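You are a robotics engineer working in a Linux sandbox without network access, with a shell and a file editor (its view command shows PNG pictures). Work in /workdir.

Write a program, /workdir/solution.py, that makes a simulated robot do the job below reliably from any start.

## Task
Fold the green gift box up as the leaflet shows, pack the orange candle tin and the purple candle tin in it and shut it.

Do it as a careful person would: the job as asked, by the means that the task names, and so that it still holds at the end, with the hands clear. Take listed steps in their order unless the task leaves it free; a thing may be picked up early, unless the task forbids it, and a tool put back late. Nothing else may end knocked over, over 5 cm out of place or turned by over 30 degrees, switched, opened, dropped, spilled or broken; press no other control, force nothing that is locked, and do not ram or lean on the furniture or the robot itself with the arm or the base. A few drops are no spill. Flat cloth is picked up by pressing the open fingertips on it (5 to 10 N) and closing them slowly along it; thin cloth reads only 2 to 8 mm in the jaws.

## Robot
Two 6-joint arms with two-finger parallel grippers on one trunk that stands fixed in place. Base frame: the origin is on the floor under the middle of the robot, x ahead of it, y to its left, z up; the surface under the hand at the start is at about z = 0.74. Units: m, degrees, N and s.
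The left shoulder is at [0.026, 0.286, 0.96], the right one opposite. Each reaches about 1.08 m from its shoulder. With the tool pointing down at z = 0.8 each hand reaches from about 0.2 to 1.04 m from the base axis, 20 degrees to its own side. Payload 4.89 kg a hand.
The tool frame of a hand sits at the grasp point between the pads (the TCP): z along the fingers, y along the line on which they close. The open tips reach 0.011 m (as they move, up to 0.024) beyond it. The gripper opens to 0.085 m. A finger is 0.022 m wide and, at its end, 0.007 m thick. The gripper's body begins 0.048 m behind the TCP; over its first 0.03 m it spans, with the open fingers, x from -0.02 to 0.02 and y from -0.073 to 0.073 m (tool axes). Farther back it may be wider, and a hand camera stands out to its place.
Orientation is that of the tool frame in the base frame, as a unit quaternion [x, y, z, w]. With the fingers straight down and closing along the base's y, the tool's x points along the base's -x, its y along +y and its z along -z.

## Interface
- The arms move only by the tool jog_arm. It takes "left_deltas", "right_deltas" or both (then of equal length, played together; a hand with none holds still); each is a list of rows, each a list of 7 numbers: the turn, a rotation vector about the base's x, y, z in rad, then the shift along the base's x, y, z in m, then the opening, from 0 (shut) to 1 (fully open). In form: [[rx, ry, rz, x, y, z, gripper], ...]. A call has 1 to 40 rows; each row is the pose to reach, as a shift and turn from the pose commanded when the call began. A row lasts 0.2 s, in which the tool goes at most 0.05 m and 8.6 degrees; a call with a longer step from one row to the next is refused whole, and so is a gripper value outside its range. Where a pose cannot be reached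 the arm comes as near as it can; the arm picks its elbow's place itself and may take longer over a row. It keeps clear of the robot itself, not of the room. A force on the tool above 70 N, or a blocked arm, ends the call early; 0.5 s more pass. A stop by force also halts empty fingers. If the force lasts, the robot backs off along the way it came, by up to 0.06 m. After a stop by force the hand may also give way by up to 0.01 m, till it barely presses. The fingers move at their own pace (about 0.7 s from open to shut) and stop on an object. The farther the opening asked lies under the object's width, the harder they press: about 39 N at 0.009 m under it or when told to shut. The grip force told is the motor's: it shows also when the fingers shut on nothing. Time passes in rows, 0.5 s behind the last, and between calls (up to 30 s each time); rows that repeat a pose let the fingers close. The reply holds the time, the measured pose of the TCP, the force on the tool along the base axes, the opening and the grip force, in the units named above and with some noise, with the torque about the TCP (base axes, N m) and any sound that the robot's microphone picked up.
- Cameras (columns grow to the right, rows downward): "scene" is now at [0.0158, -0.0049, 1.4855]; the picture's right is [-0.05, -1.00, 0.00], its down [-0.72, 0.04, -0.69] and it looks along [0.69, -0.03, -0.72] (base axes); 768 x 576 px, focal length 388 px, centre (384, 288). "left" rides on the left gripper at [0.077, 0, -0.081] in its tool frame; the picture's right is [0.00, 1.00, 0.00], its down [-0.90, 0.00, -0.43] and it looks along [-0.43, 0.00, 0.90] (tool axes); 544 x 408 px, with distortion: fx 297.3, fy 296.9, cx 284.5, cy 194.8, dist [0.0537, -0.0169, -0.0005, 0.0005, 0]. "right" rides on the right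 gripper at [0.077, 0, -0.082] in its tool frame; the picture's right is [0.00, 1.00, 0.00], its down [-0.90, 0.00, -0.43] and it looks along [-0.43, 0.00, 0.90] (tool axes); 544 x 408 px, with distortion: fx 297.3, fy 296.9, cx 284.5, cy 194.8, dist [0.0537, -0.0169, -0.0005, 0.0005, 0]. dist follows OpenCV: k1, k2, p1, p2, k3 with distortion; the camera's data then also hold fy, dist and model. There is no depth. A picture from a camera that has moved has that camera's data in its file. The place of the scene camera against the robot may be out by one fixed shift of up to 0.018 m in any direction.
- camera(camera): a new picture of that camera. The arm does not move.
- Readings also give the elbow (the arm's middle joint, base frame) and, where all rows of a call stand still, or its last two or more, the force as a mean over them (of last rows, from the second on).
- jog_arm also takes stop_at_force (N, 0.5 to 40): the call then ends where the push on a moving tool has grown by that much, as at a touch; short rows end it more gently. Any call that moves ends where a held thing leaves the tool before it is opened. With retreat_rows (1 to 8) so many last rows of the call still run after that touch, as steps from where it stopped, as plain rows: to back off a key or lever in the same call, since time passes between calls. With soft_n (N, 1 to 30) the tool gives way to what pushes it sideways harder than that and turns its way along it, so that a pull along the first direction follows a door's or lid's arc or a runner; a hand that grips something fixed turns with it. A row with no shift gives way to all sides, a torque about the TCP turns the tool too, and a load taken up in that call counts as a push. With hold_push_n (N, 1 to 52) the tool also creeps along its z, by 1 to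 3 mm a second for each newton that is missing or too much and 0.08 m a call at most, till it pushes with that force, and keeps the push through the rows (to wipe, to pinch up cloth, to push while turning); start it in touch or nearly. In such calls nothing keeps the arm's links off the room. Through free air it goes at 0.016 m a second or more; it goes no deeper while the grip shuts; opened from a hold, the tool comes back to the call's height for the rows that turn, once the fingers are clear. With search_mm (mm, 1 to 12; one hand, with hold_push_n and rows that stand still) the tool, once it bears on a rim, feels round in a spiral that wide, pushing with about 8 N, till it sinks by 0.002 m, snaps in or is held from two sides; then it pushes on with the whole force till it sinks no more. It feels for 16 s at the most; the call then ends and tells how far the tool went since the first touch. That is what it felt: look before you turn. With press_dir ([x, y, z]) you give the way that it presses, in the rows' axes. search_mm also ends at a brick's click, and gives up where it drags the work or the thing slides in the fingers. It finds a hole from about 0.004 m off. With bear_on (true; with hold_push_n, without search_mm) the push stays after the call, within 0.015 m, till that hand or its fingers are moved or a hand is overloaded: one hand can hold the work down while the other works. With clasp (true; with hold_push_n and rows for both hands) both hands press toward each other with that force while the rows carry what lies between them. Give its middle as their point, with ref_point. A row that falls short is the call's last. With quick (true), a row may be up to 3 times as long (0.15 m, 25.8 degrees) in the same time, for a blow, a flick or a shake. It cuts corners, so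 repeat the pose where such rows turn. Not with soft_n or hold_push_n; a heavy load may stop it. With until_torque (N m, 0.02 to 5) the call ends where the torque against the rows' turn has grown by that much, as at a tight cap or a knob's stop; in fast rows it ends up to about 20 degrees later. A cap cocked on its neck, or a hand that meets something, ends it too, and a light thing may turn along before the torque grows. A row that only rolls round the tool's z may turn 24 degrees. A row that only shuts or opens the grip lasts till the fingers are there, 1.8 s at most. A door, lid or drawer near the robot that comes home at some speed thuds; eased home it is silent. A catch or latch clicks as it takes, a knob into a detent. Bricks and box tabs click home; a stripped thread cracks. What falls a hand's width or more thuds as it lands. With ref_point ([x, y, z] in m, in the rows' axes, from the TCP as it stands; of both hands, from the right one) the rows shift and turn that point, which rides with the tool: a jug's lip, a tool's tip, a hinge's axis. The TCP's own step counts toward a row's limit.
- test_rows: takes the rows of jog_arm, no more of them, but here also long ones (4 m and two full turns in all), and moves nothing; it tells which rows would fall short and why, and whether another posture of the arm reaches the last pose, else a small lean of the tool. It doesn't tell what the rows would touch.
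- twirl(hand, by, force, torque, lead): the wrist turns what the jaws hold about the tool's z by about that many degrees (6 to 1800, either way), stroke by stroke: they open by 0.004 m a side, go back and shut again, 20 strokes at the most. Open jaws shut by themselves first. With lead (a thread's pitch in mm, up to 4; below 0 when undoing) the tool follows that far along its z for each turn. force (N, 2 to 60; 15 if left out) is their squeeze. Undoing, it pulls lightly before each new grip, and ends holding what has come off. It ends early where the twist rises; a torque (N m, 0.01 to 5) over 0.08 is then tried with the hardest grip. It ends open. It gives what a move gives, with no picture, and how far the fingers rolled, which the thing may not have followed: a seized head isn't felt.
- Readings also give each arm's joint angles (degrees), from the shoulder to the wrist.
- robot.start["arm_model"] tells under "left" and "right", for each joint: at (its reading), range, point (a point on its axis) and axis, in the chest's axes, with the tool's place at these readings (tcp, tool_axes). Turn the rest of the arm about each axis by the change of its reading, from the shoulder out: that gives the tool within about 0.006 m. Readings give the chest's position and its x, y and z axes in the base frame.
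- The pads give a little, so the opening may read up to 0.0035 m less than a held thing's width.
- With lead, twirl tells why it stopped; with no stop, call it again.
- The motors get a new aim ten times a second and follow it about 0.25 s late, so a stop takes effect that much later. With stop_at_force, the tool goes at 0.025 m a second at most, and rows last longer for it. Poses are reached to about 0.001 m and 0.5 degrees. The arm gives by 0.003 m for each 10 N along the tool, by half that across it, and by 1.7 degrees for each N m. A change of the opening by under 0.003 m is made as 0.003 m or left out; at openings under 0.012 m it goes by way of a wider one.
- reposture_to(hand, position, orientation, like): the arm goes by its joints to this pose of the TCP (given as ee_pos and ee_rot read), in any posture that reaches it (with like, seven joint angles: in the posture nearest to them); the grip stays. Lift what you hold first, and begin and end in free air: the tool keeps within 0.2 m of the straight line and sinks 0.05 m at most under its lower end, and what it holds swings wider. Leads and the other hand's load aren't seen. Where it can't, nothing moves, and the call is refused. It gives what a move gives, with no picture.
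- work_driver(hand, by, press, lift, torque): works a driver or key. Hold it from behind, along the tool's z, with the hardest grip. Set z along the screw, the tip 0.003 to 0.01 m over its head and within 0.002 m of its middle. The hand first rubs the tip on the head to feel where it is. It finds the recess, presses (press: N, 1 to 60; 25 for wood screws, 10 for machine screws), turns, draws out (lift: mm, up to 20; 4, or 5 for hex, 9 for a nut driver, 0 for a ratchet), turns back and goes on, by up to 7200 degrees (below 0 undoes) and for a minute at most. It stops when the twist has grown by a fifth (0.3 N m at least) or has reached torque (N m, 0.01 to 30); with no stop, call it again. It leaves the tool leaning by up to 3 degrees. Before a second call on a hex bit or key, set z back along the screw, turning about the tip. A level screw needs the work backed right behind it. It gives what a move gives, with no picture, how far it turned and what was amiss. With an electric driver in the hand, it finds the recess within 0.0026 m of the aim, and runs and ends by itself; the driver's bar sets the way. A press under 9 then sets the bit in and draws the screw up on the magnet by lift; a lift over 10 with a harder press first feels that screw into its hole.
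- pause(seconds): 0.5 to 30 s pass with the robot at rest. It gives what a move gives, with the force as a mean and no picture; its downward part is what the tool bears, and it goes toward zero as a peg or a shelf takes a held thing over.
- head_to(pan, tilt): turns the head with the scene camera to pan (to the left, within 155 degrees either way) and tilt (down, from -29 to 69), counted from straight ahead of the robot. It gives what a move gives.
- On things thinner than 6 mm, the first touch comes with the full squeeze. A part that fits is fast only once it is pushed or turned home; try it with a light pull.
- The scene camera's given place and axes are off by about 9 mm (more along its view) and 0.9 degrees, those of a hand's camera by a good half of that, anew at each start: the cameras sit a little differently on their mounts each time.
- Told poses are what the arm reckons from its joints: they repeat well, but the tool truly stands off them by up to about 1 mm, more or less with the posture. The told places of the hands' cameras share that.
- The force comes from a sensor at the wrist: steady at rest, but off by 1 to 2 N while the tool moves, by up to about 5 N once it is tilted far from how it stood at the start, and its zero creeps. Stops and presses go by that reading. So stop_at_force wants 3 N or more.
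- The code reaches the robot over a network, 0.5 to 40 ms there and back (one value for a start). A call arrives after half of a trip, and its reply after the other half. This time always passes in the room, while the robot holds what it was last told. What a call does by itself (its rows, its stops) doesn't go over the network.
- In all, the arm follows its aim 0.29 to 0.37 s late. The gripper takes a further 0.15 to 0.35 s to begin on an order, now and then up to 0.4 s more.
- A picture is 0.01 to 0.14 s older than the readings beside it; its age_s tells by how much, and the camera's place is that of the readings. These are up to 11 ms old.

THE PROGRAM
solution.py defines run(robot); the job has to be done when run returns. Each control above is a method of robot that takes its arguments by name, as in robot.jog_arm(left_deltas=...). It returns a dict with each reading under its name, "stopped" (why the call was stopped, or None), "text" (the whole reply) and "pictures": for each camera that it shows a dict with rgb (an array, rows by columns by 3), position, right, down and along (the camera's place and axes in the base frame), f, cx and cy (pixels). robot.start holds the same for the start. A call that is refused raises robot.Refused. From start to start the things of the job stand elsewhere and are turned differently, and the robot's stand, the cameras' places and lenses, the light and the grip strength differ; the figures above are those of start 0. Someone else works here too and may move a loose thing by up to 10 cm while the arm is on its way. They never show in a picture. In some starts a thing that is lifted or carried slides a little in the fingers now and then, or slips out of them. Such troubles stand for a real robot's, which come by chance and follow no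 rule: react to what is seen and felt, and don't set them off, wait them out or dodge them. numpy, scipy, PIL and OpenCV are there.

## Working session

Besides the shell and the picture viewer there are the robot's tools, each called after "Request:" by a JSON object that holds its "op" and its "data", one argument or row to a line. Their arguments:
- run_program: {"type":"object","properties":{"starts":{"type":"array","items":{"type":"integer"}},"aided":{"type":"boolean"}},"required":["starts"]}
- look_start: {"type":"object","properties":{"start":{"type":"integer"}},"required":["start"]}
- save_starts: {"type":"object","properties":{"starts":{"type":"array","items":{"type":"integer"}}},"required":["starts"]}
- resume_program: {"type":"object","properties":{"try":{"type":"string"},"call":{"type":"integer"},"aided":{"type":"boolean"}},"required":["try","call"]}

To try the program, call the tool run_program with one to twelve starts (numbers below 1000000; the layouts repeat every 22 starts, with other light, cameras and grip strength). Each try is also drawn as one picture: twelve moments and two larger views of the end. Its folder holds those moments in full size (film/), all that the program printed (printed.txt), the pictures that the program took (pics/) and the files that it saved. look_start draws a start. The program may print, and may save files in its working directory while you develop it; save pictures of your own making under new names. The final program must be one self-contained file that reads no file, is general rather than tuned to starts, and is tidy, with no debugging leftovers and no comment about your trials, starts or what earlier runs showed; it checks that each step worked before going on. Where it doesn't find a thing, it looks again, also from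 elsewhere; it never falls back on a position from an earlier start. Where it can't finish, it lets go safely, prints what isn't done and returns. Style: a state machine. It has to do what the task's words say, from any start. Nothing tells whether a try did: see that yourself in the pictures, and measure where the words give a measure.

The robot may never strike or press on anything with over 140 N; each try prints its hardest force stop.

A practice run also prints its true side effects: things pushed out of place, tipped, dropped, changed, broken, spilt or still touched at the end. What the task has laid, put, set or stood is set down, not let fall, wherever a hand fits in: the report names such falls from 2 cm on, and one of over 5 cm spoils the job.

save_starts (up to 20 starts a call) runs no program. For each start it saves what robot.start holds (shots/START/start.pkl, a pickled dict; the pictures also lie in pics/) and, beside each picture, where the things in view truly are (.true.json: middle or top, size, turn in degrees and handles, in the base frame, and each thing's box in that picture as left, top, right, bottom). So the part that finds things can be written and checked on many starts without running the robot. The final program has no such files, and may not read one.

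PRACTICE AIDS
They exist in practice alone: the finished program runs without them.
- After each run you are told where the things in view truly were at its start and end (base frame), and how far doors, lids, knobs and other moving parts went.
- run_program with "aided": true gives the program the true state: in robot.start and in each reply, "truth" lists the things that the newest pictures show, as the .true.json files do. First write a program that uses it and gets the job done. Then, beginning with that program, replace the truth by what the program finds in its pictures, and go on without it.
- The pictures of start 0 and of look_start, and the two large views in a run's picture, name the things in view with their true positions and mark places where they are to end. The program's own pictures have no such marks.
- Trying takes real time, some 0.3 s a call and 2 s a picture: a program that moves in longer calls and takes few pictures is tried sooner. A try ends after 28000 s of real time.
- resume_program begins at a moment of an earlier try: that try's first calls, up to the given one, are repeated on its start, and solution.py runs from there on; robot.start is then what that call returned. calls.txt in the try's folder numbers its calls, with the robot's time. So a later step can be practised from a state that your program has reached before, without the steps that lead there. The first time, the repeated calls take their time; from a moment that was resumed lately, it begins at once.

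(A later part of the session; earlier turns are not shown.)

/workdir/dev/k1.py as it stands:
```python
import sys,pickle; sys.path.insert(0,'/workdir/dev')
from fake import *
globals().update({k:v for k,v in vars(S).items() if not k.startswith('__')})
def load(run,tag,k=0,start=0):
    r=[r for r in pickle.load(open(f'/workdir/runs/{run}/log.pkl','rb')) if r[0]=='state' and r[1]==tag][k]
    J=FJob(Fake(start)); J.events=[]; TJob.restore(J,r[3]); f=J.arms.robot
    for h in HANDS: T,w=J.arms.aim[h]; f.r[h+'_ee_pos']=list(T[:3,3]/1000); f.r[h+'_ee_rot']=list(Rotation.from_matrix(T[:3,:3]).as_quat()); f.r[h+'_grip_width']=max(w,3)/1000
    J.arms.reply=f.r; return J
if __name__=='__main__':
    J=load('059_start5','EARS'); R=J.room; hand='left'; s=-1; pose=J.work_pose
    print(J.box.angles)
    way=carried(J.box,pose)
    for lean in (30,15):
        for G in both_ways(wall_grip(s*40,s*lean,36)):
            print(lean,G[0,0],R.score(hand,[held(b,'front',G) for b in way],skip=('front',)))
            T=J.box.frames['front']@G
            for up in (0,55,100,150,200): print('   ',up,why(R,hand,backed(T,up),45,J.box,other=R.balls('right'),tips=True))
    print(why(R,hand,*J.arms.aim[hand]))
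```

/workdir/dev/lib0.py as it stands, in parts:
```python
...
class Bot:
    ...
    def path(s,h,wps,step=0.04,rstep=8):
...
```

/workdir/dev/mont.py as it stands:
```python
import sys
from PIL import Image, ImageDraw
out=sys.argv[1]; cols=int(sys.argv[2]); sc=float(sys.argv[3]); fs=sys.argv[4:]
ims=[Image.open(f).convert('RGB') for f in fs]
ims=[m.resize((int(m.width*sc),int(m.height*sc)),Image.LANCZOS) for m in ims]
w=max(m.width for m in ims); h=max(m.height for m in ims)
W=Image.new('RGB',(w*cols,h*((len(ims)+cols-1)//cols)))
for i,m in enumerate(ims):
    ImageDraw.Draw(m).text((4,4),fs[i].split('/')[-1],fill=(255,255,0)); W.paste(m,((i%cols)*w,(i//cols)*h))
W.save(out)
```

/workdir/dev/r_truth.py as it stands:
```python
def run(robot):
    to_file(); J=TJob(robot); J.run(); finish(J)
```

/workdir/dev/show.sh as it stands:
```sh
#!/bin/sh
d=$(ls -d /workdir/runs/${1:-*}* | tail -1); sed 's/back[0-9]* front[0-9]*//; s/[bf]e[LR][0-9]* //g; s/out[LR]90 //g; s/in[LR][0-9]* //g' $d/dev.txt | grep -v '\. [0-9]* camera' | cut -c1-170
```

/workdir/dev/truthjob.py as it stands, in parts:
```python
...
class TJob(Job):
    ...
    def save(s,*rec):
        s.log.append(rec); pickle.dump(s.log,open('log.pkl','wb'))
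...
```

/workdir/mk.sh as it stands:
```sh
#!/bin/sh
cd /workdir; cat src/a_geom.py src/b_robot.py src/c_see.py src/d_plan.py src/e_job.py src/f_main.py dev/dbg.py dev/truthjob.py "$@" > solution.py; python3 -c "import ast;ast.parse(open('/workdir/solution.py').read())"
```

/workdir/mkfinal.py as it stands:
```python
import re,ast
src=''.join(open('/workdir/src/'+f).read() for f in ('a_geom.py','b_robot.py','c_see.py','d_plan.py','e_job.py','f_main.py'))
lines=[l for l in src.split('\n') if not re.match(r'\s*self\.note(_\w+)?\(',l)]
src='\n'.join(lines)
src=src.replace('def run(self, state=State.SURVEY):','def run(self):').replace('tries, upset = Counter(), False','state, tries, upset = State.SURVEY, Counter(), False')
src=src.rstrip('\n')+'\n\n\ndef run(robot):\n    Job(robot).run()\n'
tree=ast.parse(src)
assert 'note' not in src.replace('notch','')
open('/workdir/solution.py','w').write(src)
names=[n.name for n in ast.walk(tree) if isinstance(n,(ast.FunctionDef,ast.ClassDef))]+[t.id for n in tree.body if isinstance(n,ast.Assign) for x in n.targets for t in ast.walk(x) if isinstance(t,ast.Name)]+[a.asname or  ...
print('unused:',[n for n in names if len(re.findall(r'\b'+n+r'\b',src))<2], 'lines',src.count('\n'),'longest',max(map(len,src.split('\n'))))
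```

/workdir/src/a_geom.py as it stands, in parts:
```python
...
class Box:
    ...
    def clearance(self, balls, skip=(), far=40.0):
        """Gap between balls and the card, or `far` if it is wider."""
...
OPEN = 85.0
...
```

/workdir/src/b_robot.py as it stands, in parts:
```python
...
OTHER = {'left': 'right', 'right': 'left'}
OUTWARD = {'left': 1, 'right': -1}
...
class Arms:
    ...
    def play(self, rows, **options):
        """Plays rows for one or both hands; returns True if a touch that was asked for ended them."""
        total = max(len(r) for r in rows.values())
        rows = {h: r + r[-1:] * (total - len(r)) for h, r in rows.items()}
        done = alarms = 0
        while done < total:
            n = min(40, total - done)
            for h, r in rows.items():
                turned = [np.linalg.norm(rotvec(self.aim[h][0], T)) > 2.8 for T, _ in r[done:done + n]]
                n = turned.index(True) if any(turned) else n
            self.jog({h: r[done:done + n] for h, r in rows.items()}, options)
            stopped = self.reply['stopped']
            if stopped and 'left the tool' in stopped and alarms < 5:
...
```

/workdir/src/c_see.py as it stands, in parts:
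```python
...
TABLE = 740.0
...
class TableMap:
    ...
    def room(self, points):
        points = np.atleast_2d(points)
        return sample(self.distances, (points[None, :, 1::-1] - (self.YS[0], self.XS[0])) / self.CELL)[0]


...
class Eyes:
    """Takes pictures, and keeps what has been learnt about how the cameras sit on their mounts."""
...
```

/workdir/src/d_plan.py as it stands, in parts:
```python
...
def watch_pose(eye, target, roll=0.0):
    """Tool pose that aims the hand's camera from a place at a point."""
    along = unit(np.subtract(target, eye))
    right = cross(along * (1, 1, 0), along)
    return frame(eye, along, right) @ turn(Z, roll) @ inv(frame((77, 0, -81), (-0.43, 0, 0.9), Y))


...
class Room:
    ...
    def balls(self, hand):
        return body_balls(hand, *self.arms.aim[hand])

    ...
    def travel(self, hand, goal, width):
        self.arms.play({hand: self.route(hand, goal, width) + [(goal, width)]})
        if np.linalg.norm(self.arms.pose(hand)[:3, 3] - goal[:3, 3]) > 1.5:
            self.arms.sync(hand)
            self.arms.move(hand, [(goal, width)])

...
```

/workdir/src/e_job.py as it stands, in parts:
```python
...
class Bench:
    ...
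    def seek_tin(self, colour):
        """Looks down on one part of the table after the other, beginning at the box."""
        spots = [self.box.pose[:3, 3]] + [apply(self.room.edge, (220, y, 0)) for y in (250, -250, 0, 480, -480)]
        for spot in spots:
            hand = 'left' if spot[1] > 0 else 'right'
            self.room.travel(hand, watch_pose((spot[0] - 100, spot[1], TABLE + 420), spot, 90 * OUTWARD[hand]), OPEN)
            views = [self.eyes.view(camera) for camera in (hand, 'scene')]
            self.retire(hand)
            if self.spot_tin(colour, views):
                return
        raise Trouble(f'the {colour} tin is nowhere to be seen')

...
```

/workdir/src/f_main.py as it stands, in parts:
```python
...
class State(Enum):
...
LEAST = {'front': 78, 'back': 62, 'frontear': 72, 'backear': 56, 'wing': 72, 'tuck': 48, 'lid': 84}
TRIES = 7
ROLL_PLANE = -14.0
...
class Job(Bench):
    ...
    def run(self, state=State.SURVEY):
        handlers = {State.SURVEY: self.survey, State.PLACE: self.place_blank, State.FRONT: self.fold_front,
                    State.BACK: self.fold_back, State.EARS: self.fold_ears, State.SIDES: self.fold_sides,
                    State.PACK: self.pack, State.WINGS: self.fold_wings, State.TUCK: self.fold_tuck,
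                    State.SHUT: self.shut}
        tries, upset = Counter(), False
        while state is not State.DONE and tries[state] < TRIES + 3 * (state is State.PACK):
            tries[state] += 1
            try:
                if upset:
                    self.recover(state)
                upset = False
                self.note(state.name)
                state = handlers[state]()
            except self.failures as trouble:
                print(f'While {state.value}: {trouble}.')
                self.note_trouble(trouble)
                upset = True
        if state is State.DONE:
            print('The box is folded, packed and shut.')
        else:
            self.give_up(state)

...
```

Request:
{"op": "resume_program", "data": {
  "try": "063_start440",
  "call": 250,
  "aided": true
}}

```text
start 440: the program ran to its end; ended at 634 s after 91 calls; force stops 0; side effects: none; picture: runs/068_start440/film.png
truly, at the start (base frame, m): green gift box middle [0.752, -0.037, 0.741], turned -53.0 degrees; candle tin middle [0.816, 0.269, 0.751], turned -140.0 degrees; green gift box inside top [0.755, -0.035, 0.743], turned -53.0 degrees; candle tin middle [0.738, -0.296, 0.751], turned -2.0 degrees; green gift box right front ear middle [0.748, -0.176, 0.741], turned to -0.0 degrees (shut 90.0, open 0.0); green gift box left inner wall middle [0.635, 0.119, 0.741], turned to 0.0 degrees (shut 90.0, open 0.0); green gift box right inner wall middle [0.868, -0.193, 0.741], turned to 0.0 degrees (shut 90.0, open 0.0); green gift box right wall top middle [0.847, -0.164, 0.741], turned to 0.0 degrees (shut 90.0, open 0.0); green gift box left wall top middle [0.656, 0.09, 0.741], turned to 0.0 degrees (shut 90.0, open 0.0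); green gift box right outer wall middle [0.825, -0.135, 0.741], turned to -0.0 degrees (shut 90.0, open 0.0); new cartridge middle [0.773, -0.585, 0.774], turned -90.0 degrees; green gift box left back ear middle [0.755, 0.102, 0.741], turned to 0.0 degrees (shut 90.0, open 0.0); green gift box left outer wall middle [0.679, 0.061, 0.741], turned to -0.0 degrees (shut 90.0, open 0.0); green gift box front wall middle [0.682, -0.089, 0.741], turned to 0.0 degrees (shut 90.0, open 0.0); dome nut middle [0.675, -0.605, 0.758], turned -90.0 degrees; green gift box left lid wing middle [0.83, 0.148, 0.741], turned to 0.0 degrees (shut 90.0, open 0.0)
truly, at the end (base frame, m): green gift box middle [0.667, 0.0, 0.741], turned -86.0 degrees; candle tin middle [0.673, 0.044, 0.754], turned -61.0 degrees; green gift box inside top [0.671, 0.0, 0.743], turned -86.0 degrees; candle tin middle [0.663, -0.018, 0.754], turned 61.0 degrees; green gift box left lid wing middle [0.714, 0.105, 0.861], turned to -1.4 degrees (shut 90.0, open 0.0); green gift box right lid wing middle [0.726, -0.099, 0.861], turned to -0.1 degrees (shut 90.0, open 0.0); green gift box left wall top middle [0.661, 0.085, 0.808], turned to 92.1 degrees (shut 90.0, open 0.0); green gift box tuck flap middle [0.719, 0.003, 0.943], turned to 0.0 degrees (shut 90.0, open 0.0); green gift box right wall top middle [0.672, -0.085, 0.808], turned to 90.4 degrees (shut 90.0, open 0.0); green gift box left outer wall middle [0.661, 0.088, 0.775], turned to 89.6 degrees (shut 90.0, open 0.0); green gift box right outer wall middle [0.672, -0.089, 0.775], turned to 89.6 degrees (shut 90.0, open 0.0); green gift box left inner wall middle [0.662, 0.081, 0.775], turned to 87.3 degrees (shut 90.0, open 0.0); green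 gift box right inner wall middle [0.672, -0.082, 0.776], turned to 89.0 degrees (shut 90.0, open 0.0); green gift box lid middle [0.72, 0.003, 0.861], turned to 0.8 degrees (shut 90.0, open 0.0); dome nut middle [0.675, -0.605, 0.758], turned -90.0 degrees
truly, parts that move: green gift box right front ear turns from 90 (shut) to 0 (open) degrees: -0 at the start, -22.2 to 139.7 on the way, 89.5 at the end; green gift box left inner wall turns from 90 (shut) to 0 (open) degrees: 0 at the start, -1.2 to 108.9 on the way, 87.3 at the end; green gift box right inner wall turns from 90 (shut) to 0 (open) degrees: 0 at the start, -1.2 to 99.5 on the way, 89 at the end; green gift box right wall top turns from 90 (shut) to 0 (open) degrees: 0 at the start, -1.1 to 97.9 on the way, 90.4 at the end; green gift box left wall top turns from 90 (shut) to 0 (open) degrees: 0 at the start, -1.1 to 99.3 on the way, 92.1 at the end; green gift box right outer wall turns from 90 (shut) to 0 (open) degrees: -0 at the start, -0.8 to 90.4 on the way, 89.6 at the end; green gift box left back ear turns from 90 (shut) to 0 (open) degrees: 0 at the start, -0.2 to 148.2 on the way, 89.5 at the end; green gift box left outer wall turns from 90 (shut) to 0 (open) degrees: -0 at the start, -0.7 to 90.3 on the way, 89.6 at the end
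TROUBLE 260 dropped pack/approach
TROUBLE 312 dropped pack/approach
341 look err [ 1.1 -0.8] -0.6 | inL87 wingL-1 outL90 topL92 inR89 outR90 topR90 @667,0,741 y-86 t0
END lid2 tuck-0 outerL89 outerR89 clicks 0
```

```bash
cd /workdir; dev/show.sh | cut -c1-130
```

```text
== PACK after call 250 t 504.9
   tin orange left True [815.2 268.2] [-0.8 -0.8] []
255 tin l[-272  151    9] F[0 0 1] w55 |  wingL-2 topL92 lid1 @662,-3,741 y-90 t0 
   >> 258 516.9 heard: thud  wingL-2 topL92 lid1 topR90 @662,-3,741 y-90 t0
260 dropped l[-181  100  118] F[0 0 0] w49 |  wingL-2 topL92 lid1 topR90 @662,-3,741 y-90 t0 
[([0.764, 0.173, 0.751], 0), ([0.767, -0.332, 0.751], 0)]
While packing the tins: dropped.
TROUBLE 260 dropped pack/approach
   at l[-181  100  118] F[0 0 0] w49 r[ 324 -100  344] F[ 0  1 -1] w85 |  wingL-2 topL92 lid1 topR90 @662,-3,741 y-90 t0 
265 look err [ 2.  -0.9] -0.1 | wingL-2 topL92 lid1 topR90 @662,-3,741 y-90 t0
   tin orange [762.2 172.2] []
== PACK after call 265 t 523.9
   tin orange left True [764.3 172.6] [ 0.3 -0.4] []
270 tin l[-176  100    9] F[ 0 -1  1] w55 |  wingL-2 topL92 lid1 topR90 @662,-3,741 y-90 t0 
275 look err [ 1.9 -0.7] 0.1 front+6 |  wingL-2 topL92 lid1 topR90 @662,-3,741 y-90 t0
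277 set l[-13  10  12] F[0 0 2] w55 |  wingL-2 topL92 lid1 topR90 @662,-3,741 y-90 t0 stopped in row 6 (left
   tin orange left True [676.4   7.8] [ 4.4 -1.2] [-11.8  12.6]
285 look err [ 1.7 -1.1] -0.0 | wingL-2 topL92 lid1 topR90 @662,-3,741 y-90 t0
   tin orange [682.7   8.3] [-12.4  19. ]
== PACK after call 285 t 551.8
289 look err [ 1.3 -1.1] -0.4 front+9 |  wingL-2 topL92 lid1 topR90 @662,-3,741 y-90 t0
291 steady r[ 93 -19  65] F[ 1 -2 16] w40 |  topL92 lid1 topR90 @662,-3,741 y-90 t0 
302 look err [ 2.1 -1. ] 0.0 | wingL-2 topL92 lid1 topR90 @662,-3,741 y-90 t0
   tin orange [681.2  40. ] [-43.9  17.2]
== PACK after call 302 t 579.5
   tin purple right True [ 765.3 -331.2] [-1.7  0.8] []
307 tin r[326 101   9] F[ 0  0 -1] w55 |  wingL-2 lid1 topR90 @662,-3,741 y-90 t0 
312 dropped r[ 97  20 120] F[ 0  0 -1] w49 |  wingL-1 topL92 topR90 @666,1,741 y-87 t0 
[([0.673, 0.044, 0.754], 0), ([0.691, -0.264, 0.751], 0)]
While packing the tins: dropped.
TROUBLE 312 dropped pack/approach
   at l[-331 -101  346] F[0 0 1] w85 r[ 97  20 120] F[ 0  0 -1] w49 |  wingL-1 topL92 topR90 @666,1,741 y-87 t0 
318 look err [ 2.  -0.6] 0.3 | wingL-1 topL92 topR90 @666,1,741 y-87 t0
   tin purple [ 689.9 -264.9] []
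== PACK after call 318 t 604.0
   tin purple right True [ 688.9 -263.8] [-2.1  0.2] []
323 tin r[265   6   9] F[0 0 0] w55 |  topL92 topR90 @666,1,741 y-87 t0 
328 look err [ 0.9 -1. ] -0.1 front+7 |  wingL-1 topL92 topR90 @666,1,741 y-87 t0
330 set r[17 -7 12] F[0 0 0] w55 |  topL92 topR90 @666,1,741 y-87 t0 stopped in row 6 (righ
   tin purple right True [662.2 -17.7] [-0.8  0.3] [17.3 -6.1]
338 look err [ 1.  -0.6] -0.6 | wingL-1 topL92 topR90 @667,0,741 y-86 t0
== PACK after call 338 t 630.6
== WINGS after call 338 t 630.6
The box is folded, packed and shut.
341 look err [ 1.1 -0.8] -0.6 | wingL-1 topL92 topR90 @667,0,741 y-86 t0
```

```bash
cd /workdir; ls runs/068_start440/pics | grep png | tr '\n' ' '; f=$(ls runs/068_start440/pics/*_right.png | tail -6 | head -4); python3 dev/mont.py /tmp/m.png 2 1 $f
```

```text
290_right.png 292_left.png 304_scene.png 305_left.png 306_right.png 308_left.png 314_scene.png 315_left.png 316_right.png 321_left.png 324_scene.png 325_left.png 326_right.png 328_scene.png 329_left.png 330_right.png 341_scene.png 342_left.png 343_right.png 345_right.png 357_scene.png 358_left.png 359_right.png 361_right.png 367_scene.png 368_left.png 369_right.png 374_right.png 377_scene.png 378_left.png 379_right.png 380_scene.png 381_left.png 382_right.png 
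```

View /tmp/m.png

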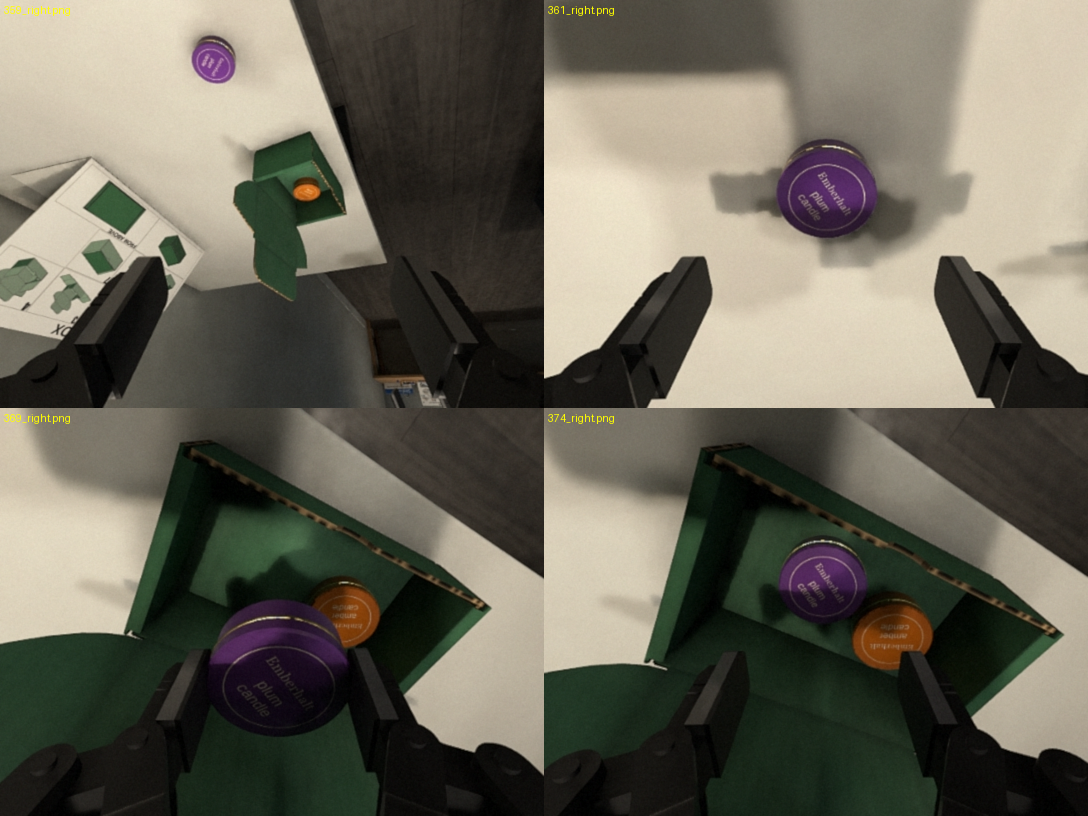

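```bash
cd /workdir; python3 - <<'EOF'
p='/workdir/src/b_robot.py'; s=open(p).read()
s=s.replace('''                done += int(re.search(r'row (\\d+)', stopped).group(1)) - 1
''','''                row = re.search(r'row (\\d+)', stopped)
                done += (min(n, int(row.group(1))) if row else n) - 1
''')
s=s.replace('''        """Plays rows for one or both hands; returns True if a touch that was asked for ended them."""''','''        """Plays rows for one or both hands; returns True if a touch that was asked for ended them.

        The robot also stops when something leaves a hand that only bore on it; the rows then go on.
        """''')
open(p,'w').write(s)
p='/workdir/src/f_main.py'; s=open(p).read()
s=s.replace('TRIES = 7','TRIES = 10').replace('tries[state] < TRIES + 3 * (state is State.PACK):','tries[state] < TRIES:')
open(p,'w').write(s)
EOF
./mk.sh dev/r_truth.py; cat > dev/k8.py <<'EOF'
import sys; sys.path.insert(0,'/workdir/dev')
from k1 import *
for run,st in (('063_start440','PACK'),('061_start9','PACK'),('061_start9','PLACE'),('061_start16','PLACE')):
    J=load(run,st); S.Eyes.view=lambda *a:None; J.spot_tin=lambda *a:False; old=J.room.travel
    def tr(hand,goal,w):
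        print(hand[0],round(J.room.clearance(hand,goal,w,J.box,other=J.room.balls(OTHER[hand]))),end='; '); old(hand,goal,w)
    J.room.travel=tr
    try: J.seek_tin('orange')
    except Trouble as e: print(e,J.arms.robot.worst)
EOF
python3 dev/k8.py; ls pics | grep -i leaf
```

```text
r 40; r 44; l 40; l 43; r 40; r 44; r 29; r 44; l 40; l 43; r 40; r 44; the orange tin is nowhere to be seen (29, 'right', 'tr/travel', [33, 50, 33, 80, 118, -53], 29)
r 40; r 43; l 40; l 43; r 40; r 43; r -5; r 43; l 40; l 43; r 40; r 43; the orange tin is nowhere to be seen (-5, 'right', 'tr/travel', [31, 67, 0, 64, 118, -55], -5)
l 40; l 48; l 40; l 48; r 40; r 37; r -5; r 37; l 40; l 48; r 40; r 37; the orange tin is nowhere to be seen (-5, 'right', 'tr/travel', [31, 67, 0, 64, 118, -55], -5)
r 12; r 42; l 40; l 41; r 40; r 42; r 30; r 42; l 40; l 41; r 40; r 42; the orange tin is nowhere to be seen (12, 'right', 'tr/travel', [29, 56, 23, 78, 119, -58], 12)
```

```bash
cd /workdir; python3 - <<'EOF'
p='/workdir/src/e_job.py'; s=open(p).read()
s=s.replace('''            self.room.travel(hand, watch_pose((spot[0] - 100, spot[1], TABLE + 420), spot, 90 * OUTWARD[hand]), OPEN)
''','''            eye = (min(spot[0] - 100, 680), spot[1], TABLE + 420)
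            self.room.travel(hand, watch_pose(eye, spot, 90 * OUTWARD[hand]), OPEN)
''')
open(p,'w').write(s)
EOF
./mk.sh dev/r_truth.py; python3 dev/k8.py; python3 - <<'EOF'
from PIL import Image
im=Image.open('/workdir/runs/068_start440/pics/359_right.png').crop((0,150,220,370)).rotate(215,Image.BICUBIC,expand=True).resize((900,900),Image.LANCZOS); im.save('/tmp/m.png')
EOF
ls pics | head -40 | tr '\n' ' '; python3 dev/fake.py 0 1 2 5 9 16 19 21 2>&1 | cut -c1-230
```

```text
r 40; r 44; l 40; l 43; r 40; r 44; r 38; r 44; l 40; l 43; r 40; r 44; the orange tin is nowhere to be seen (38, 'right', 'tr/travel', [34, 47, 40, 84, 119, -52], 44)
r 40; r 43; l 40; l 43; r 40; r 43; r 39; r 43; l 40; l 43; r 40; r 43; the orange tin is nowhere to be seen (39, 'right', 'tr/travel', [34, 45, 45, 92, 123, -51], 57)
l 40; l 48; l 40; l 48; r 40; r 37; r 39; r 37; l 40; l 48; r 40; r 37; the orange tin is nowhere to be seen (37, 'right', 'retire/tr/travel', [-22, -7, 110, 106, 55, -83], 113)
r 39; r 42; l 40; l 41; r 40; r 42; r 38; r 42; l 40; l 41; r 40; r 42; the orange tin is nowhere to be seen (38, 'right', 'tr/travel', [34, 47, 40, 84, 119, -52], 44)
end48.png l2.png m1.png m2.png m22.png m_all.png tins.png top.png z.png The box is folded, packed and shut.
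0 ok 229 1852 35 5.2 (-1, 'left', 'fold_back/unpinch/move', [53, 45, 95, 154, 136, -103], -1) edge 576 0.2 tinr p->[ 767 -329] slid-100 135 118 140 tinl o->[673  13] tinr p->[657 -15] 140 98
The box is folded, packed and shut.
1 ok 229 1860 35 5.1 (-1, 'left', 'fold_back/unpinch/move', [53, 45, 95, 154, 136, -103], -1) edge 577 0.1 tinr p->[ 737 -344] slid-100 135 118 140 tinl o->[673  13] tinr p->[657 -15] 140 98
The box is folded, packed and shut.
2 ok 245 2090 39 7.8 (-1, 'left', 'fold_back/unpinch/move', [53, 45, 95, 155, 135, -103], -1) edge 577 -0.1 tinr p->[ 781 -315] slid-1 slid-51 slid-100 135 118 140 tinl o->[674  12] tinr p->[656 -16] 140 98
The box is folded, packed and shut.
5 ok 228 1840 35 4.4 (12, 'right', 'fold_sides/raise_side/move', [-3, 46, 101, 141, 30, -7], 291) edge 626 -0.1 tinr p->[ 949 -405] slid-100 135 118 140 tinl o->[709  12] tinr p->[692 -16] 140 104
The box is folded, packed and shut.
9 ok 229 1863 35 4.3 (12, 'right', 'fold_sides/raise_side/move', [-3, 46, 101, 141, 30, -7], 291) edge 627 -0.2 tinr p->[ 950 -226] slid-100 135 118 140 tinl o->[710  12] tinr p->[693 -16] 140 104
The box is folded, packed and shut.
16 ok 234 2022 39 6.8 (-2, 'left', 'fold_back/unpinch/move', [53, 45, 96, 154, 136, -103], -2) edge 575 -0.0 slid9 slid-67 slid-100 135 118 140 tinl o->[674  12] tinr p->[656 -16] 140 98
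The box is folded, packed and shut.
19 ok 238 1876 35 4.3 (12, 'right', 'fold_sides/raise_side/move', [-3, 46, 101, 141, 30, -7], 290) edge 627 -0.1 tinr p->[ 771 -345] tinl o->[772 329] slid-100 135 118 140 tinl o->[710  12] tinr p->[693 -16] 140 104
The box is folded, packed and shut.
21 ok 229 1856 35 5.2 (-1, 'left', 'fold_back/unpinch/move', [53, 45, 96, 155, 135, -104], -1) edge 577 -0.3 tinr p->[ 780 -315] slid-100 135 118 140 tinl o->[674  12] tinr p->[656 -16] 140 98
```

```bash
cd /workdir; python3 mkfinal.py; cp solution.py dev/final_v2.py; python3 -c "
import solution"; grep -n "#" solution.py
```

```text
unused: [] lines 1742 longest 139
18:# ------------------------------------------------------------------ geometry
103:# ------------------------------------------------------------------ the box
194:# ------------------------------------------------------------------ hands and arms
276:# ------------------------------------------------------------------ the robot
397:# ------------------------------------------------------------------ pictures
567:# ------------------------------------------------------------------ fitting the box to pictures
785:# ------------------------------------------------------------------ keeping clear
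921:# ------------------------------------------------------------------ handling card and tins
1236:# ------------------------------------------------------------------ the job
1313:    # Where the box stands for the front wall, for the back wall, and for all that follows.
```

Request:
{"op": "run_program", "data": {
  "starts": [886,890,891,892,894,895]
}}

```text
start 886: the program ran to its end; ended at 826 s after 388 calls; force stops 0; side effects: none; picture: runs/069_start886/film.png
truly, at the start (base frame, m): green gift box middle [0.715, 0.026, 0.741], turned -71.0 degrees; candle tin middle [0.765, 0.252, 0.751], turned 174.0 degrees; green gift box inside top [0.718, 0.027, 0.743], turned -71.0 degrees; candle tin middle [0.813, -0.293, 0.751], turned -166.0 degrees; green gift box left inner wall middle [0.652, 0.211, 0.741], turned to 0.0 degrees (shut 90.0, open 0.0); green gift box left wall top middle [0.664, 0.176, 0.741], turned to 0.0 degrees (shut 90.0, open 0.0); green gift box left outer wall middle [0.675, 0.141, 0.741], turned to -0.0 degrees (shut 90.0, open 0.0); green gift box left front ear middle [0.598, 0.101, 0.741], turned to -0.0 degrees (shut 90.0, open 0.0); green gift box left back ear middle [0.761, 0.156, 0.741], turned to 0.0 degrees (shut 90.0, open 0.0); green gift box right front ear middle [0.668, -0.105, 0.741], turned to -0.0 degrees (shut 90.0, open 0.0); green gift box front wall middle [0.632, -0.002, 0.741], turned to 0.0 degrees (shut 90.0, open 0.0); green gift box left lid wing middle [0.846, 0.178, 0.741], turned to 0.0 degrees (shut 90.0, open 0.0); green gift box right outer wall middle [0.754, -0.09, 0.741], turned to -0.0 degrees (shut 90.0, open 0.0); green gift box right wall top middle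 [0.766, -0.125, 0.741], turned to 0.0 degrees (shut 90.0, open 0.0); green gift box back wall middle [0.798, 0.054, 0.741], turned to -0.0 degrees (shut 90.0, open 0.0); green gift box right inner wall middle [0.777, -0.159, 0.741], turned to 0.0 degrees (shut 90.0, open 0.0)
truly, at the end (base frame, m): green gift box right wall top middle [0.664, -0.087, 0.809], turned to 88.0 degrees (shut 90.0, open 0.0); green gift box left wall top middle [0.665, 0.084, 0.809], turned to 90.0 degrees (shut 90.0, open 0.0); green gift box right outer wall middle [0.664, -0.09, 0.775], turned to 89.6 degrees (shut 90.0, open 0.0); green gift box left outer wall middle [0.665, 0.087, 0.775], turned to 89.6 degrees (shut 90.0, open 0.0); green gift box right lid wing middle [0.666, -0.078, 0.781], turned to 90.0 degrees (shut 90.0, open 0.0); green gift box right inner wall middle [0.664, -0.083, 0.776], turned to 91.4 degrees (shut 90.0, open 0.0); green gift box left lid wing middle [0.667, 0.075, 0.781], turned to 91.1 degrees (shut 90.0, open 0.0); green gift box left inner wall middle [0.665, 0.08, 0.776], turned to 89.4 degrees (shut 90.0, open 0.0); dome nut middle [0.675, -0.605, 0.758], turned -90.0 degrees
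truly, parts that move: green gift box left inner wall turns from 90 (shut) to 0 (open) degrees: 0 at the start, -1.2 to 108.8 on the way, 89.4 at the end; green gift box left wall top turns from 90 (shut) to 0 (open) degrees: 0 at the start, -1.1 to 99.4 on the way, 90 at the end; green gift box left outer wall turns from 90 (shut) to 0 (open) degrees: -0 at the start, -0.7 to 90.3 on the way, 89.6 at the end; green gift box left front ear turns from 90 (shut) to 0 (open) degrees: -0 at the start, -22.5 to 140.1 on the way, 89.5 at the end; green gift box left back ear turns from 90 (shut) to 0 (open) degrees: 0 at the start, -0.8 to 148.3 on the way, 89.5 at the end; green gift box right front ear turns from 90 (shut) to 0 (open) degrees: -0 at the start, -22.5 to 139 on the way, 89.5 at the end; green gift box front wall turns from 90 (shut) to 0 (open) degrees: 0 at the start, 0 to 146.2 on the way, 89.3 at the end; green gift box left lid wing turns from 90 (shut) to 0 (open) degrees: 0 at the start, -1.5 to 153.3 on the way, 91.1 at the end
The box is folded, packed and shut.

start 890: the program ran to its end; ended at 503 s after 242 calls; force stops 0; side effects: none; picture: runs/069_start890/film.png
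truly, at the start (base frame, m): green gift box middle [0.75, -0.037, 0.741], turned -88.0 degrees; candle tin middle [0.921, 0.158, 0.751], turned 178.0 degrees; green gift box inside top [0.754, -0.037, 0.743], turned -88.0 degrees; candle tin middle [0.765, -0.329, 0.751], turned -92.0 degrees; green gift box left front ear middle [0.661, 0.069, 0.741], turned to -0.0 degrees (shut 90.0, open 0.0); green gift box right front ear middle [0.667, -0.149, 0.741], turned to -0.0 degrees (shut 90.0, open 0.0); green gift box left inner wall middle [0.744, 0.158, 0.741], turned to 0.0 degrees (shut 90.0, open 0.0); green gift box right inner wall middle [0.756, -0.232, 0.741], turned to 0.0 degrees (shut 90.0, open 0.0); green gift box left wall top middle [0.745, 0.121, 0.741], turned to 0.0 degrees (shut 90.0, open 0.0); green gift box right wall top middle [0.755, -0.196, 0.741], turned to 0.0 degrees (shut 90.0, open 0.0); green gift box left outer wall middle [0.746, 0.085, 0.741], turned to -0.0 degrees (shut 90.0, open 0.0); green gift box right outer wall middle [0.754, -0.159, 0.741], turned to -0.0 degrees (shut 90.0, open 0.0); green gift box front wall middle [0.663, -0.04, 0.741], turned to 0.0 degrees (shut 90.0, open 0.0); green gift box right back ear middle [0.84, -0.143, 0.741], turned to 0.0 degrees (shut 90.0, open 0.0); green gift box left back ear middle [0.833, 0.074, 0.741], turned to 0.0 degrees (shut 90.0, open 0.0)
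truly, at the end (base frame, m): green gift box middle [0.75, -0.037, 0.741], turned -88.0 degrees; candle tin middle [0.921, 0.158, 0.751], turned 178.0 degrees; green gift box inside top [0.754, -0.037, 0.743], turned -88.0 degrees; candle tin middle [0.765, -0.329, 0.751], turned -92.0 degrees; green gift box right inner wall middle [0.756, -0.232, 0.741], turned to 0.0 degrees (shut 90.0, open 0.0); green gift box right front ear middle [0.667, -0.149, 0.741], turned to -0.0 degrees (shut 90.0, open 0.0); green gift box right wall top middle [0.755, -0.196, 0.741], turned to 0.0 degrees (shut 90.0, open 0.0); green gift box right outer wall middle [0.754, -0.159, 0.741], turned to -0.0 degrees (shut 90.0, open 0.0); green gift box left inner wall middle [0.744, 0.158, 0.741], turned to 0.0 degrees (shut 90.0, open 0.0)
truly, parts that move: green gift box left front ear turns from 90 (shut) to 0 (open) degrees: -0 at the start, -0 to -0 on the way, -0 at the end; green gift box right front ear turns from 90 (shut) to 0 (open) degrees: -0 at the start, -0 to -0 on the way, -0 at the end; green gift box left inner wall turns from 90 (shut) to 0 (open) degrees: 0 at the start, 0 to 0 on the way, 0 at the end; green gift box right inner wall turns from 90 (shut) to 0 (open) degrees: 0 at the start, 0 to 0 on the way, 0 at the end; green gift box left wall top turns from 90 (shut) to 0 (open) degrees: 0 at the start, 0 to 0 on the way, 0 at the end; green gift box right wall top turns from 90 (shut) to 0 (open) degrees: 0 at the start, 0 to 0 on the way, 0 at the end; green gift box left outer wall turns from 90 (shut) to 0 (open) degrees: -0 at the start, -0 to -0 on the way, -0 at the end; green gift box right outer wall turns from 90 (shut) to 0 (open) degrees: -0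 at the start, -0 to -0 on the way, -0 at the end
While finding the blank and the tins: the pictures of the blank do not agree.
While finding the blank and the tins: the pictures of the blank do not agree.
While finding the blank and the tins: the pictures of the blank do not agree.
While finding the blank and the tins: the pictures of the blank do not agree.
While finding the blank and the tins: the pictures of the blank do not agree.
While finding the blank and the tins: the pictures of the blank do not agree.
While finding the blank and the tins: the pictures of the blank do not agree.
While finding the blank and the tins: the pictures of the blank do not agree.
While finding the blank and the tins: the pictures of the blank do not agree.
While finding the blank and the tins: the pictures of the blank do not agree.
Not done: finding the blank and the tins, sliding the blank to the table's edge, folding the front wall, folding the back wall, folding the ears in, rolling the side walls over the ears, packing the tins, folding the lid's wings, folding the tuck flap, shutting the lid.

start 891: the program ran to its end; ended at 835 s after 403 calls; force stops 0; side effects: none; picture: runs/069_start891/film.png
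truly, at the start (base frame, m): green gift box middle [0.769, 0.164, 0.741], turned -83.0 degrees; candle tin middle [0.852, 0.546, 0.751], turned -91.0 degrees; green gift box inside top [0.773, 0.165, 0.743], turned -83.0 degrees; candle tin middle [0.982, -0.011, 0.751], turned 26.0 degrees; green gift box right front ear middle [0.696, 0.046, 0.741], turned to -0.0 degrees (shut 90.0, open 0.0); green gift box right inner wall middle [0.792, -0.029, 0.741], turned to 0.0 degrees (shut 90.0, open 0.0); green gift box right wall top middle [0.788, 0.007, 0.741], turned to 0.0 degrees (shut 90.0, open 0.0); green gift box right outer wall middle [0.783, 0.043, 0.741], turned to -0.0 degrees (shut 90.0, open 0.0); green gift box left inner wall middle [0.745, 0.358, 0.741], turned to 0.0 degrees (shut 90.0, open 0.0); green gift box front wall middle [0.682, 0.154, 0.741], turned to 0.0 degrees (shut 90.0, open 0.0); green gift box left wall top middle [0.749, 0.322, 0.741], turned to 0.0 degrees (shut 90.0, open 0.0); green gift box right back ear middle [0.867, 0.067, 0.741], turned to 0.0 degrees (shut 90.0, open 0.0); green gift box left front ear middle [0.67, 0.262, 0.741], turned to -0.0 degrees (shut 90.0, open 0.0); green gift box left outer wall middle [0.754, 0.285, 0.741], turned to -0.0 degrees (shut 90.0, open 0.0); green gift box left back ear middle [0.841, 0.283, 0.741], turned to 0.0 degrees (shut 90.0, open 0.0); green gift box back wall middle [0.856, 0.175, 0.741], turned to -0.0 degrees (shut 90.0, open 0.0)
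truly, at the end (base frame, m): green gift box right wall top middle [0.671, -0.087, 0.809], turned to 89.3 degrees (shut 90.0, open 0.0); dome nut middle [0.675, -0.505, 0.758], turned -90.0 degrees; green gift box left wall top middle [0.673, 0.084, 0.809], turned to 89.9 degrees (shut 90.0, open 0.0); green gift box right outer wall middle [0.671, -0.09, 0.775], turned to 89.6 degrees (shut 90.0, open 0.0); green gift box right lid wing middle [0.673, -0.079, 0.781], turned to 89.7 degrees (shut 90.0, open 0.0); green gift box left outer wall middle [0.673, 0.087, 0.775], turned to 89.6 degrees (shut 90.0, open 0.0); green gift box right inner wall middle [0.671, -0.083, 0.776], turned to 90.1 degrees (shut 90.0, open 0.0); new cartridge middle [0.773, -0.485, 0.774], turned -90.0 degrees; green gift box left lid wing middle [0.675, 0.075, 0.781], turned to 90.8 degrees (shut 90.0, open 0.0); green gift box left inner wall middle [0.673, 0.08, 0.776], turned to 89.5 degrees (shut 90.0, open 0.0)
truly, parts that move: green gift box right front ear turns from 90 (shut) to 0 (open) degrees: -0 at the start, -21.1 to 138.9 on the way, 89.5 at the end; green gift box right inner wall turns from 90 (shut) to 0 (open) degrees: 0 at the start, -1.1 to 99.5 on the way, 90.1 at the end; green gift box right wall top turns from 90 (shut) to 0 (open) degrees: 0 at the start, -1 to 96.1 on the way, 89.3 at the end; green gift box right outer wall turns from 90 (shut) to 0 (open) degrees: -0 at the start, -0.4 to 90.4 on the way, 89.6 at the end; green gift box left inner wall turns from 90 (shut) to 0 (open) degrees: 0 at the start, -1.2 to 99.2 on the way, 89.5 at the end; green gift box front wall turns from 90 (shut) to 0 (open) degrees: 0 at the start, 0 to 145.7 on the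 way, 89.3 at the end; green gift box left wall top turns from 90 (shut) to 0 (open) degrees: 0 at the start, -1.1 to 99.4 on the way, 89.9 at the end; green gift box right back ear turns from 90 (shut) to 0 (open) degrees: 0 at the start, -0.4 to 145.9 on the way, 89.5 at the end
The box is folded, packed and shut.

start 892: the program ran to its end; ended at 814 s after 384 calls; force stops 0; side effects: none; picture: runs/069_start892/film.png
truly, at the start (base frame, m): green gift box middle [0.766, -0.019, 0.741], turned -82.0 degrees; candle tin middle [0.929, 0.226, 0.751], turned -47.0 degrees; green gift box inside top [0.77, -0.018, 0.743], turned -82.0 degrees; candle tin middle [0.708, -0.274, 0.751], turned 125.0 degrees; green gift box right inner wall middle [0.793, -0.212, 0.741], turned to 0.0 degrees (shut 90.0, open 0.0); green gift box left front ear middle [0.666, 0.077, 0.741], turned to -0.0 degrees (shut 90.0, open 0.0); green gift box right wall top middle [0.788, -0.176, 0.741], turned to 0.0 degrees (shut 90.0, open 0.0); green gift box right front ear middle [0.696, -0.138, 0.741], turned to -0.0 degrees (shut 90.0, open 0.0); green gift box right outer wall middle [0.783, -0.14, 0.741], turned to -0.0 degrees (shut 90.0, open 0.0); green gift box left inner wall middle [0.739, 0.174, 0.741], turned to 0.0 degrees (shut 90.0, open 0.0); green gift box left wall top middle [0.744, 0.138, 0.741], turned to 0.0 degrees (shut 90.0, open 0.0); green gift box left outer wall middle [0.749, 0.102, 0.741], turned to -0.0 degrees (shut 90.0, open 0.0); green gift box front wall middle [0.68, -0.031, 0.741], turned to 0.0 degrees (shut 90.0, open 0.0); green gift box right back ear middle [0.866, -0.115, 0.741], turned to 0.0 degrees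 (shut 90.0, open 0.0); new cartridge middle [0.773, -0.585, 0.774], turned -90.0 degrees; green gift box left back ear middle [0.836, 0.101, 0.741], turned to 0.0 degrees (shut 90.0, open 0.0)
truly, at the end (base frame, m): green gift box right wall top middle [0.665, -0.085, 0.808], turned to 91.9 degrees (shut 90.0, open 0.0); green gift box left wall top middle [0.668, 0.085, 0.809], turned to 88.8 degrees (shut 90.0, open 0.0); green gift box right outer wall middle [0.665, -0.088, 0.775], turned to 89.6 degrees (shut 90.0, open 0.0); green gift box left outer wall middle [0.668, 0.089, 0.775], turned to 89.6 degrees (shut 90.0, open 0.0); green gift box right lid wing middle [0.667, -0.077, 0.781], turned to 90.5 degrees (shut 90.0, open 0.0); green gift box left lid wing middle [0.669, 0.077, 0.781], turned to 89.8 degrees (shut 90.0, open 0.0); green gift box right inner wall middle [0.665, -0.081, 0.775], turned to 87.5 degrees (shut 90.0, open 0.0); green gift box left inner wall middle [0.668, 0.082, 0.776], turned to 90.6 degrees (shut 90.0, open 0.0); dome nut middle [0.675, -0.605, 0.758], turned -90.0 degrees
truly, parts that move: green gift box right inner wall turns from 90 (shut) to 0 (open) degrees: 0 at the start, -1.2 to 99.7 on the way, 87.5 at the end; green gift box left front ear turns from 90 (shut) to 0 (open) degrees: -0 at the start, -21.9 to 140.4 on the way, 89.5 at the end; green gift box right wall top turns from 90 (shut) to 0 (open) degrees: 0 at the start, -1.1 to 98 on the way, 91.9 at the end; green gift box right front ear turns from 90 (shut) to 0 (open) degrees: -0 at the start, -21.9 to 139.6 on the way, 89.5 at the end; green gift box right outer wall turns from 90 (shut) to 0 (open) degrees: -0 at the start, -0.7 to 90.2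 on the way, 89.6 at the end; green gift box left inner wall turns from 90 (shut) to 0 (open) degrees: 0 at the start, -1.2 to 107.3 on the way, 90.6 at the end; green gift box left wall top turns from 90 (shut) to 0 (open) degrees: 0 at the start, -1.1 to 99.3 on the way, 88.8 at the end; green gift box left outer wall turns from 90 (shut) to 0 (open) degrees: -0 at the start, -0.9 to 90.3 on the way, 89.6 at the end
While sliding the blank to the table's edge: the right hand lost what it held.
The box is folded, packed and shut.

start 894: the program ran to its end; ended at 817 s after 380 calls; force stops 0; side effects: none; picture: runs/069_start894/film.png
truly, at the start (base frame, m): green gift box middle [0.755, 0.064, 0.741], turned -82.0 degrees; candle tin middle [0.716, 0.379, 0.751], turned 98.0 degrees; green gift box inside top [0.759, 0.065, 0.743], turned -82.0 degrees; candle tin middle [0.816, -0.259, 0.751], turned -160.0 degrees; green gift box left inner wall middle [0.729, 0.258, 0.741], turned to 0.0 degrees (shut 90.0, open 0.0); green gift box left wall top middle [0.734, 0.222, 0.741], turned to 0.0 degrees (shut 90.0, open 0.0); green gift box left outer wall middle [0.739, 0.185, 0.741], turned to -0.0 degrees (shut 90.0, open 0.0); green gift box left front ear middle [0.655, 0.161, 0.741], turned to -0.0 degrees (shut 90.0, open 0.0); green gift box left back ear middle [0.826, 0.183, 0.741], turned to 0.0 degrees (shut 90.0, open 0.0); green gift box right inner wall middle [0.781, -0.129, 0.741], turned to 0.0 degrees (shut 90.0, open 0.0); dome nut middle [0.675, -0.505, 0.758], turned -90.0 degrees; green gift box right front ear middle [0.684, -0.055, 0.741], turned to -0.0 degrees (shut 90.0, open 0.0); green gift box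 right wall top middle [0.776, -0.093, 0.741], turned to 0.0 degrees (shut 90.0, open 0.0); green gift box front wall middle [0.669, 0.053, 0.741], turned to 0.0 degrees (shut 90.0, open 0.0); new cartridge middle [0.773, -0.485, 0.774], turned -90.0 degrees; green gift box left lid wing middle [0.914, 0.188, 0.741], turned to 0.0 degrees (shut 90.0, open 0.0)
truly, at the end (base frame, m): green gift box right wall top middle [0.667, -0.086, 0.808], turned to 91.6 degrees (shut 90.0, open 0.0); green gift box left wall top middle [0.665, 0.084, 0.809], turned to 90.3 degrees (shut 90.0, open 0.0); dome nut middle [0.675, -0.505, 0.758], turned -90.0 degrees; green gift box right outer wall middle [0.668, -0.09, 0.775], turned to 89.6 degrees (shut 90.0, open 0.0); green gift box left outer wall middle [0.665, 0.088, 0.775], turned to 89.6 degrees (shut 90.0, open 0.0); green gift box right lid wing middle [0.669, -0.078, 0.781], turned to 90.7 degrees (shut 90.0, open 0.0); green gift box left lid wing middle [0.667, 0.076, 0.781], turned to 90.0 degrees (shut 90.0, open 0.0); green gift box right inner wall middle [0.667, -0.082, 0.775], turned to 87.7 degrees (shut 90.0, open 0.0); green gift box left inner wall middle [0.665, 0.08, 0.776], turned to 89.1 degrees (shut 90.0, open 0.0); new cartridge middle [0.773, -0.485, 0.774], turned -90.0 degrees
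truly, parts that move: green gift box left inner wall turns from 90 (shut) to 0 (open) degrees: 0 at the start, -1.1 to 107.5 on the way, 89.1 at the end; green gift box left wall top turns from 90 (shut) to 0 (open) degrees: 0 at the start, -1 to 99.1 on the way, 90.3 at the end; green gift box left outer wall turns from 90 (shut) to 0 (open) degrees: -0 at the start, -0.6 to 90.3 on the way, 89.6 at the end; green gift box left front ear turns from 90 (shut) to 0 (open) degrees: -0 at the start, -22 to 139.9 on the way, 89.5 at the end; green gift box left back ear turns from 90 (shut) to 0 (open) degrees: 0 at the start, -0.1 to 145.6 on the way, 89.5 at the end; green gift box right inner wall turns from 90 (shut) to 0 (open) degrees: 0 at the start, -1.1 to 108.4 on the way, 87.7 at the end; green gift box right front ear turns from 90 (shut) to 0 (open) degrees: -0 at the start, -22 to 139.8 on the way, 89.5 at the end; green gift box right wall top turns from 90 (shut) to 0 (open) degrees: 0 at the start, -1 to 98.1 on the way, 91.6 at the end
The box is folded, packed and shut.

start 895: the program ran to its end; ended at 854 s after 414 calls; force stops 0; side effects: none; picture: runs/069_start895/film.png
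truly, at the start (base frame, m): green gift box middle [0.763, 0.019, 0.741], turned -59.0 degrees; candle tin middle [0.698, 0.341, 0.751], turned 155.0 degrees; green gift box inside top [0.767, 0.021, 0.743], turned -59.0 degrees; candle tin middle [0.78, -0.218, 0.751], turned -148.0 degrees; green gift box left inner wall middle [0.663, 0.187, 0.741], turned to 0.0 degrees (shut 90.0, open 0.0); green gift box right front ear middle [0.745, -0.119, 0.741], turned to -0.0 degrees (shut 90.0, open 0.0); green gift box left wall top middle [0.682, 0.155, 0.741], turned to 0.0 degrees (shut 90.0, open 0.0); green gift box front wall middle [0.689, -0.026, 0.741], turned to 0.0 degrees (shut 90.0, open 0.0); green gift box left outer wall middle [0.701, 0.124, 0.741], turned to -0.0 degrees (shut 90.0, open 0.0); green gift box left back ear middle [0.781, 0.157, 0.741], turned to 0.0 degrees (shut 90.0, open 0.0); green gift box left front ear middle [0.634, 0.068, 0.741], turned to -0.0 degrees (shut 90.0, open 0.0); green gift box right outer wall middle [0.826, -0.086, 0.741], turned to -0.0 degrees (shut 90.0, open 0.0); green gift box right wall top middle [0.845, -0.117, 0.741], turned to 0.0 degrees (shut 90.0, open 0.0); green gift box right inner wall middle [0.863, -0.148, 0.741], turned to 0.0 degrees (shut 90.0, open 0.0); green gift box left lid wing middle [0.86, 0.195, 0.741], turned to 0.0 degrees (shut 90.0, open 0.0); green gift box back wall middle [0.839, 0.064, 0.741], turned to -0.0 degrees (shut 90.0, open 0.0)
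truly, at the end (base frame, m): green gift box right wall top middle [0.665, -0.088, 0.809], turned to 89.1 degrees (shut 90.0, open 0.0); green gift box left wall top middle [0.668, 0.082, 0.809], turned to 89.3 degrees (shut 90.0, open 0.0); green gift box right outer wall middle [0.665, -0.092, 0.775], turned to 89.6 degrees (shut 90.0, open 0.0); green gift box right lid wing middle [0.666, -0.08, 0.781], turned to 89.7 degrees (shut 90.0, open 0.0); green gift box right inner wall middle [0.665, -0.084, 0.776], turned to 90.3 degrees (shut 90.0, open 0.0); green gift box left outer wall middle [0.669, 0.086, 0.775], turned to 89.6 degrees (shut 90.0, open 0.0); green gift box left lid wing middle [0.67, 0.074, 0.781], turned to 89.9 degrees (shut 90.0, open 0.0); green gift box left inner wall middle [0.668, 0.078, 0.776], turned to 90.1 degrees (shut 90.0, open 0.0); dome nut middle [0.675, -0.605, 0.758], turned -90.0 degrees
truly, parts that move: green gift box left inner wall turns from 90 (shut) to 0 (open) degrees: 0 at the start, -1.2 to 99.3 on the way, 90.1 at the end; green gift box right front ear turns from 90 (shut) to 0 (open) degrees: -0 at the start, -21.7 to 140.3 on the way, 89.5 at the end; green gift box left wall top turns from 90 (shut) to 0 (open) degrees: 0 at the start, -1.1 to 99.2 on the way, 89.3 at the end; green gift box front wall turns from 90 (shut) to 0 (open) degrees: 0 at the start, 0 to 145.9 on the way, 89.3 at the end; green gift box left outer wall turns from 90 (shut) to 0 (open) degrees: -0 at the start, -0.7 to 90.3 on the way, 89.6 at the end; green gift box left back ear turns from 90 (shut) to 0 (open) degrees: 0 at the start, -1.5 to 144.9 on the way, 89.5 at the end; green gift box left front ear turns from 90 (shut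) to 0 (open) degrees: -0 at the start, -21.7 to 140.8 on the way, 89.5 at the end; green gift box right outer wall turns from 90 (shut) to 0 (open) degrees: -0 at the start, -0.5 to 90.1 on the way, 89.6 at the end
The box is folded, packed and shut.
```

```bash
cd /workdir; d=runs/069_start890; head -30 $d/calls.txt | tr '\n' ';'; ls $d/pics | grep png | head -24 | tr '\n' ' '; python3 dev/mont.py /tmp/m.png 4 0.55 $(ls $d/pics/*.png | sed -n 4,16p)
```

```text
1 2.4 s jog_arm;2 4.5 s jog_arm;3 5.7 s head_to;4 5.7 s camera;5 10.9 s jog_arm;6 10.9 s camera;7 14.3 s jog_arm;8 14.3 s camera;9 18.9 s jog_arm;10 19.0 s camera;11 22.2 s jog_arm;12 22.2 s camera;13 26.8 s jog_arm;14 26.8 s camera;15 31.7 s jog_arm;16 31.7 s camera;17 35.1 s jog_arm;18 35.1 s camera;19 39.7 s jog_arm;20 39.8 s camera;21 42.8 s jog_arm;22 42.8 s camera;23 46.8 s jog_arm;24 46.8 s camera;25 52.0 s jog_arm;26 55.4 s jog_arm;27 56.4 s head_to;28 56.4 s camera;29 61.6 s jog_arm;30 61.6 s camera;000_left.png 000_right.png 000_scene.png 005_scene.png 008_left.png 010_left.png 013_left.png 015_left.png 018_left.png 020_right.png 023_right.png 025_right.png 028_right.png 030_right.png 035_scene.png 038_left.png 040_left.png 043_left.png 045_left.png 048_left.png 050_right.png 053_right.png 055_right.png 058_right.png 
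```

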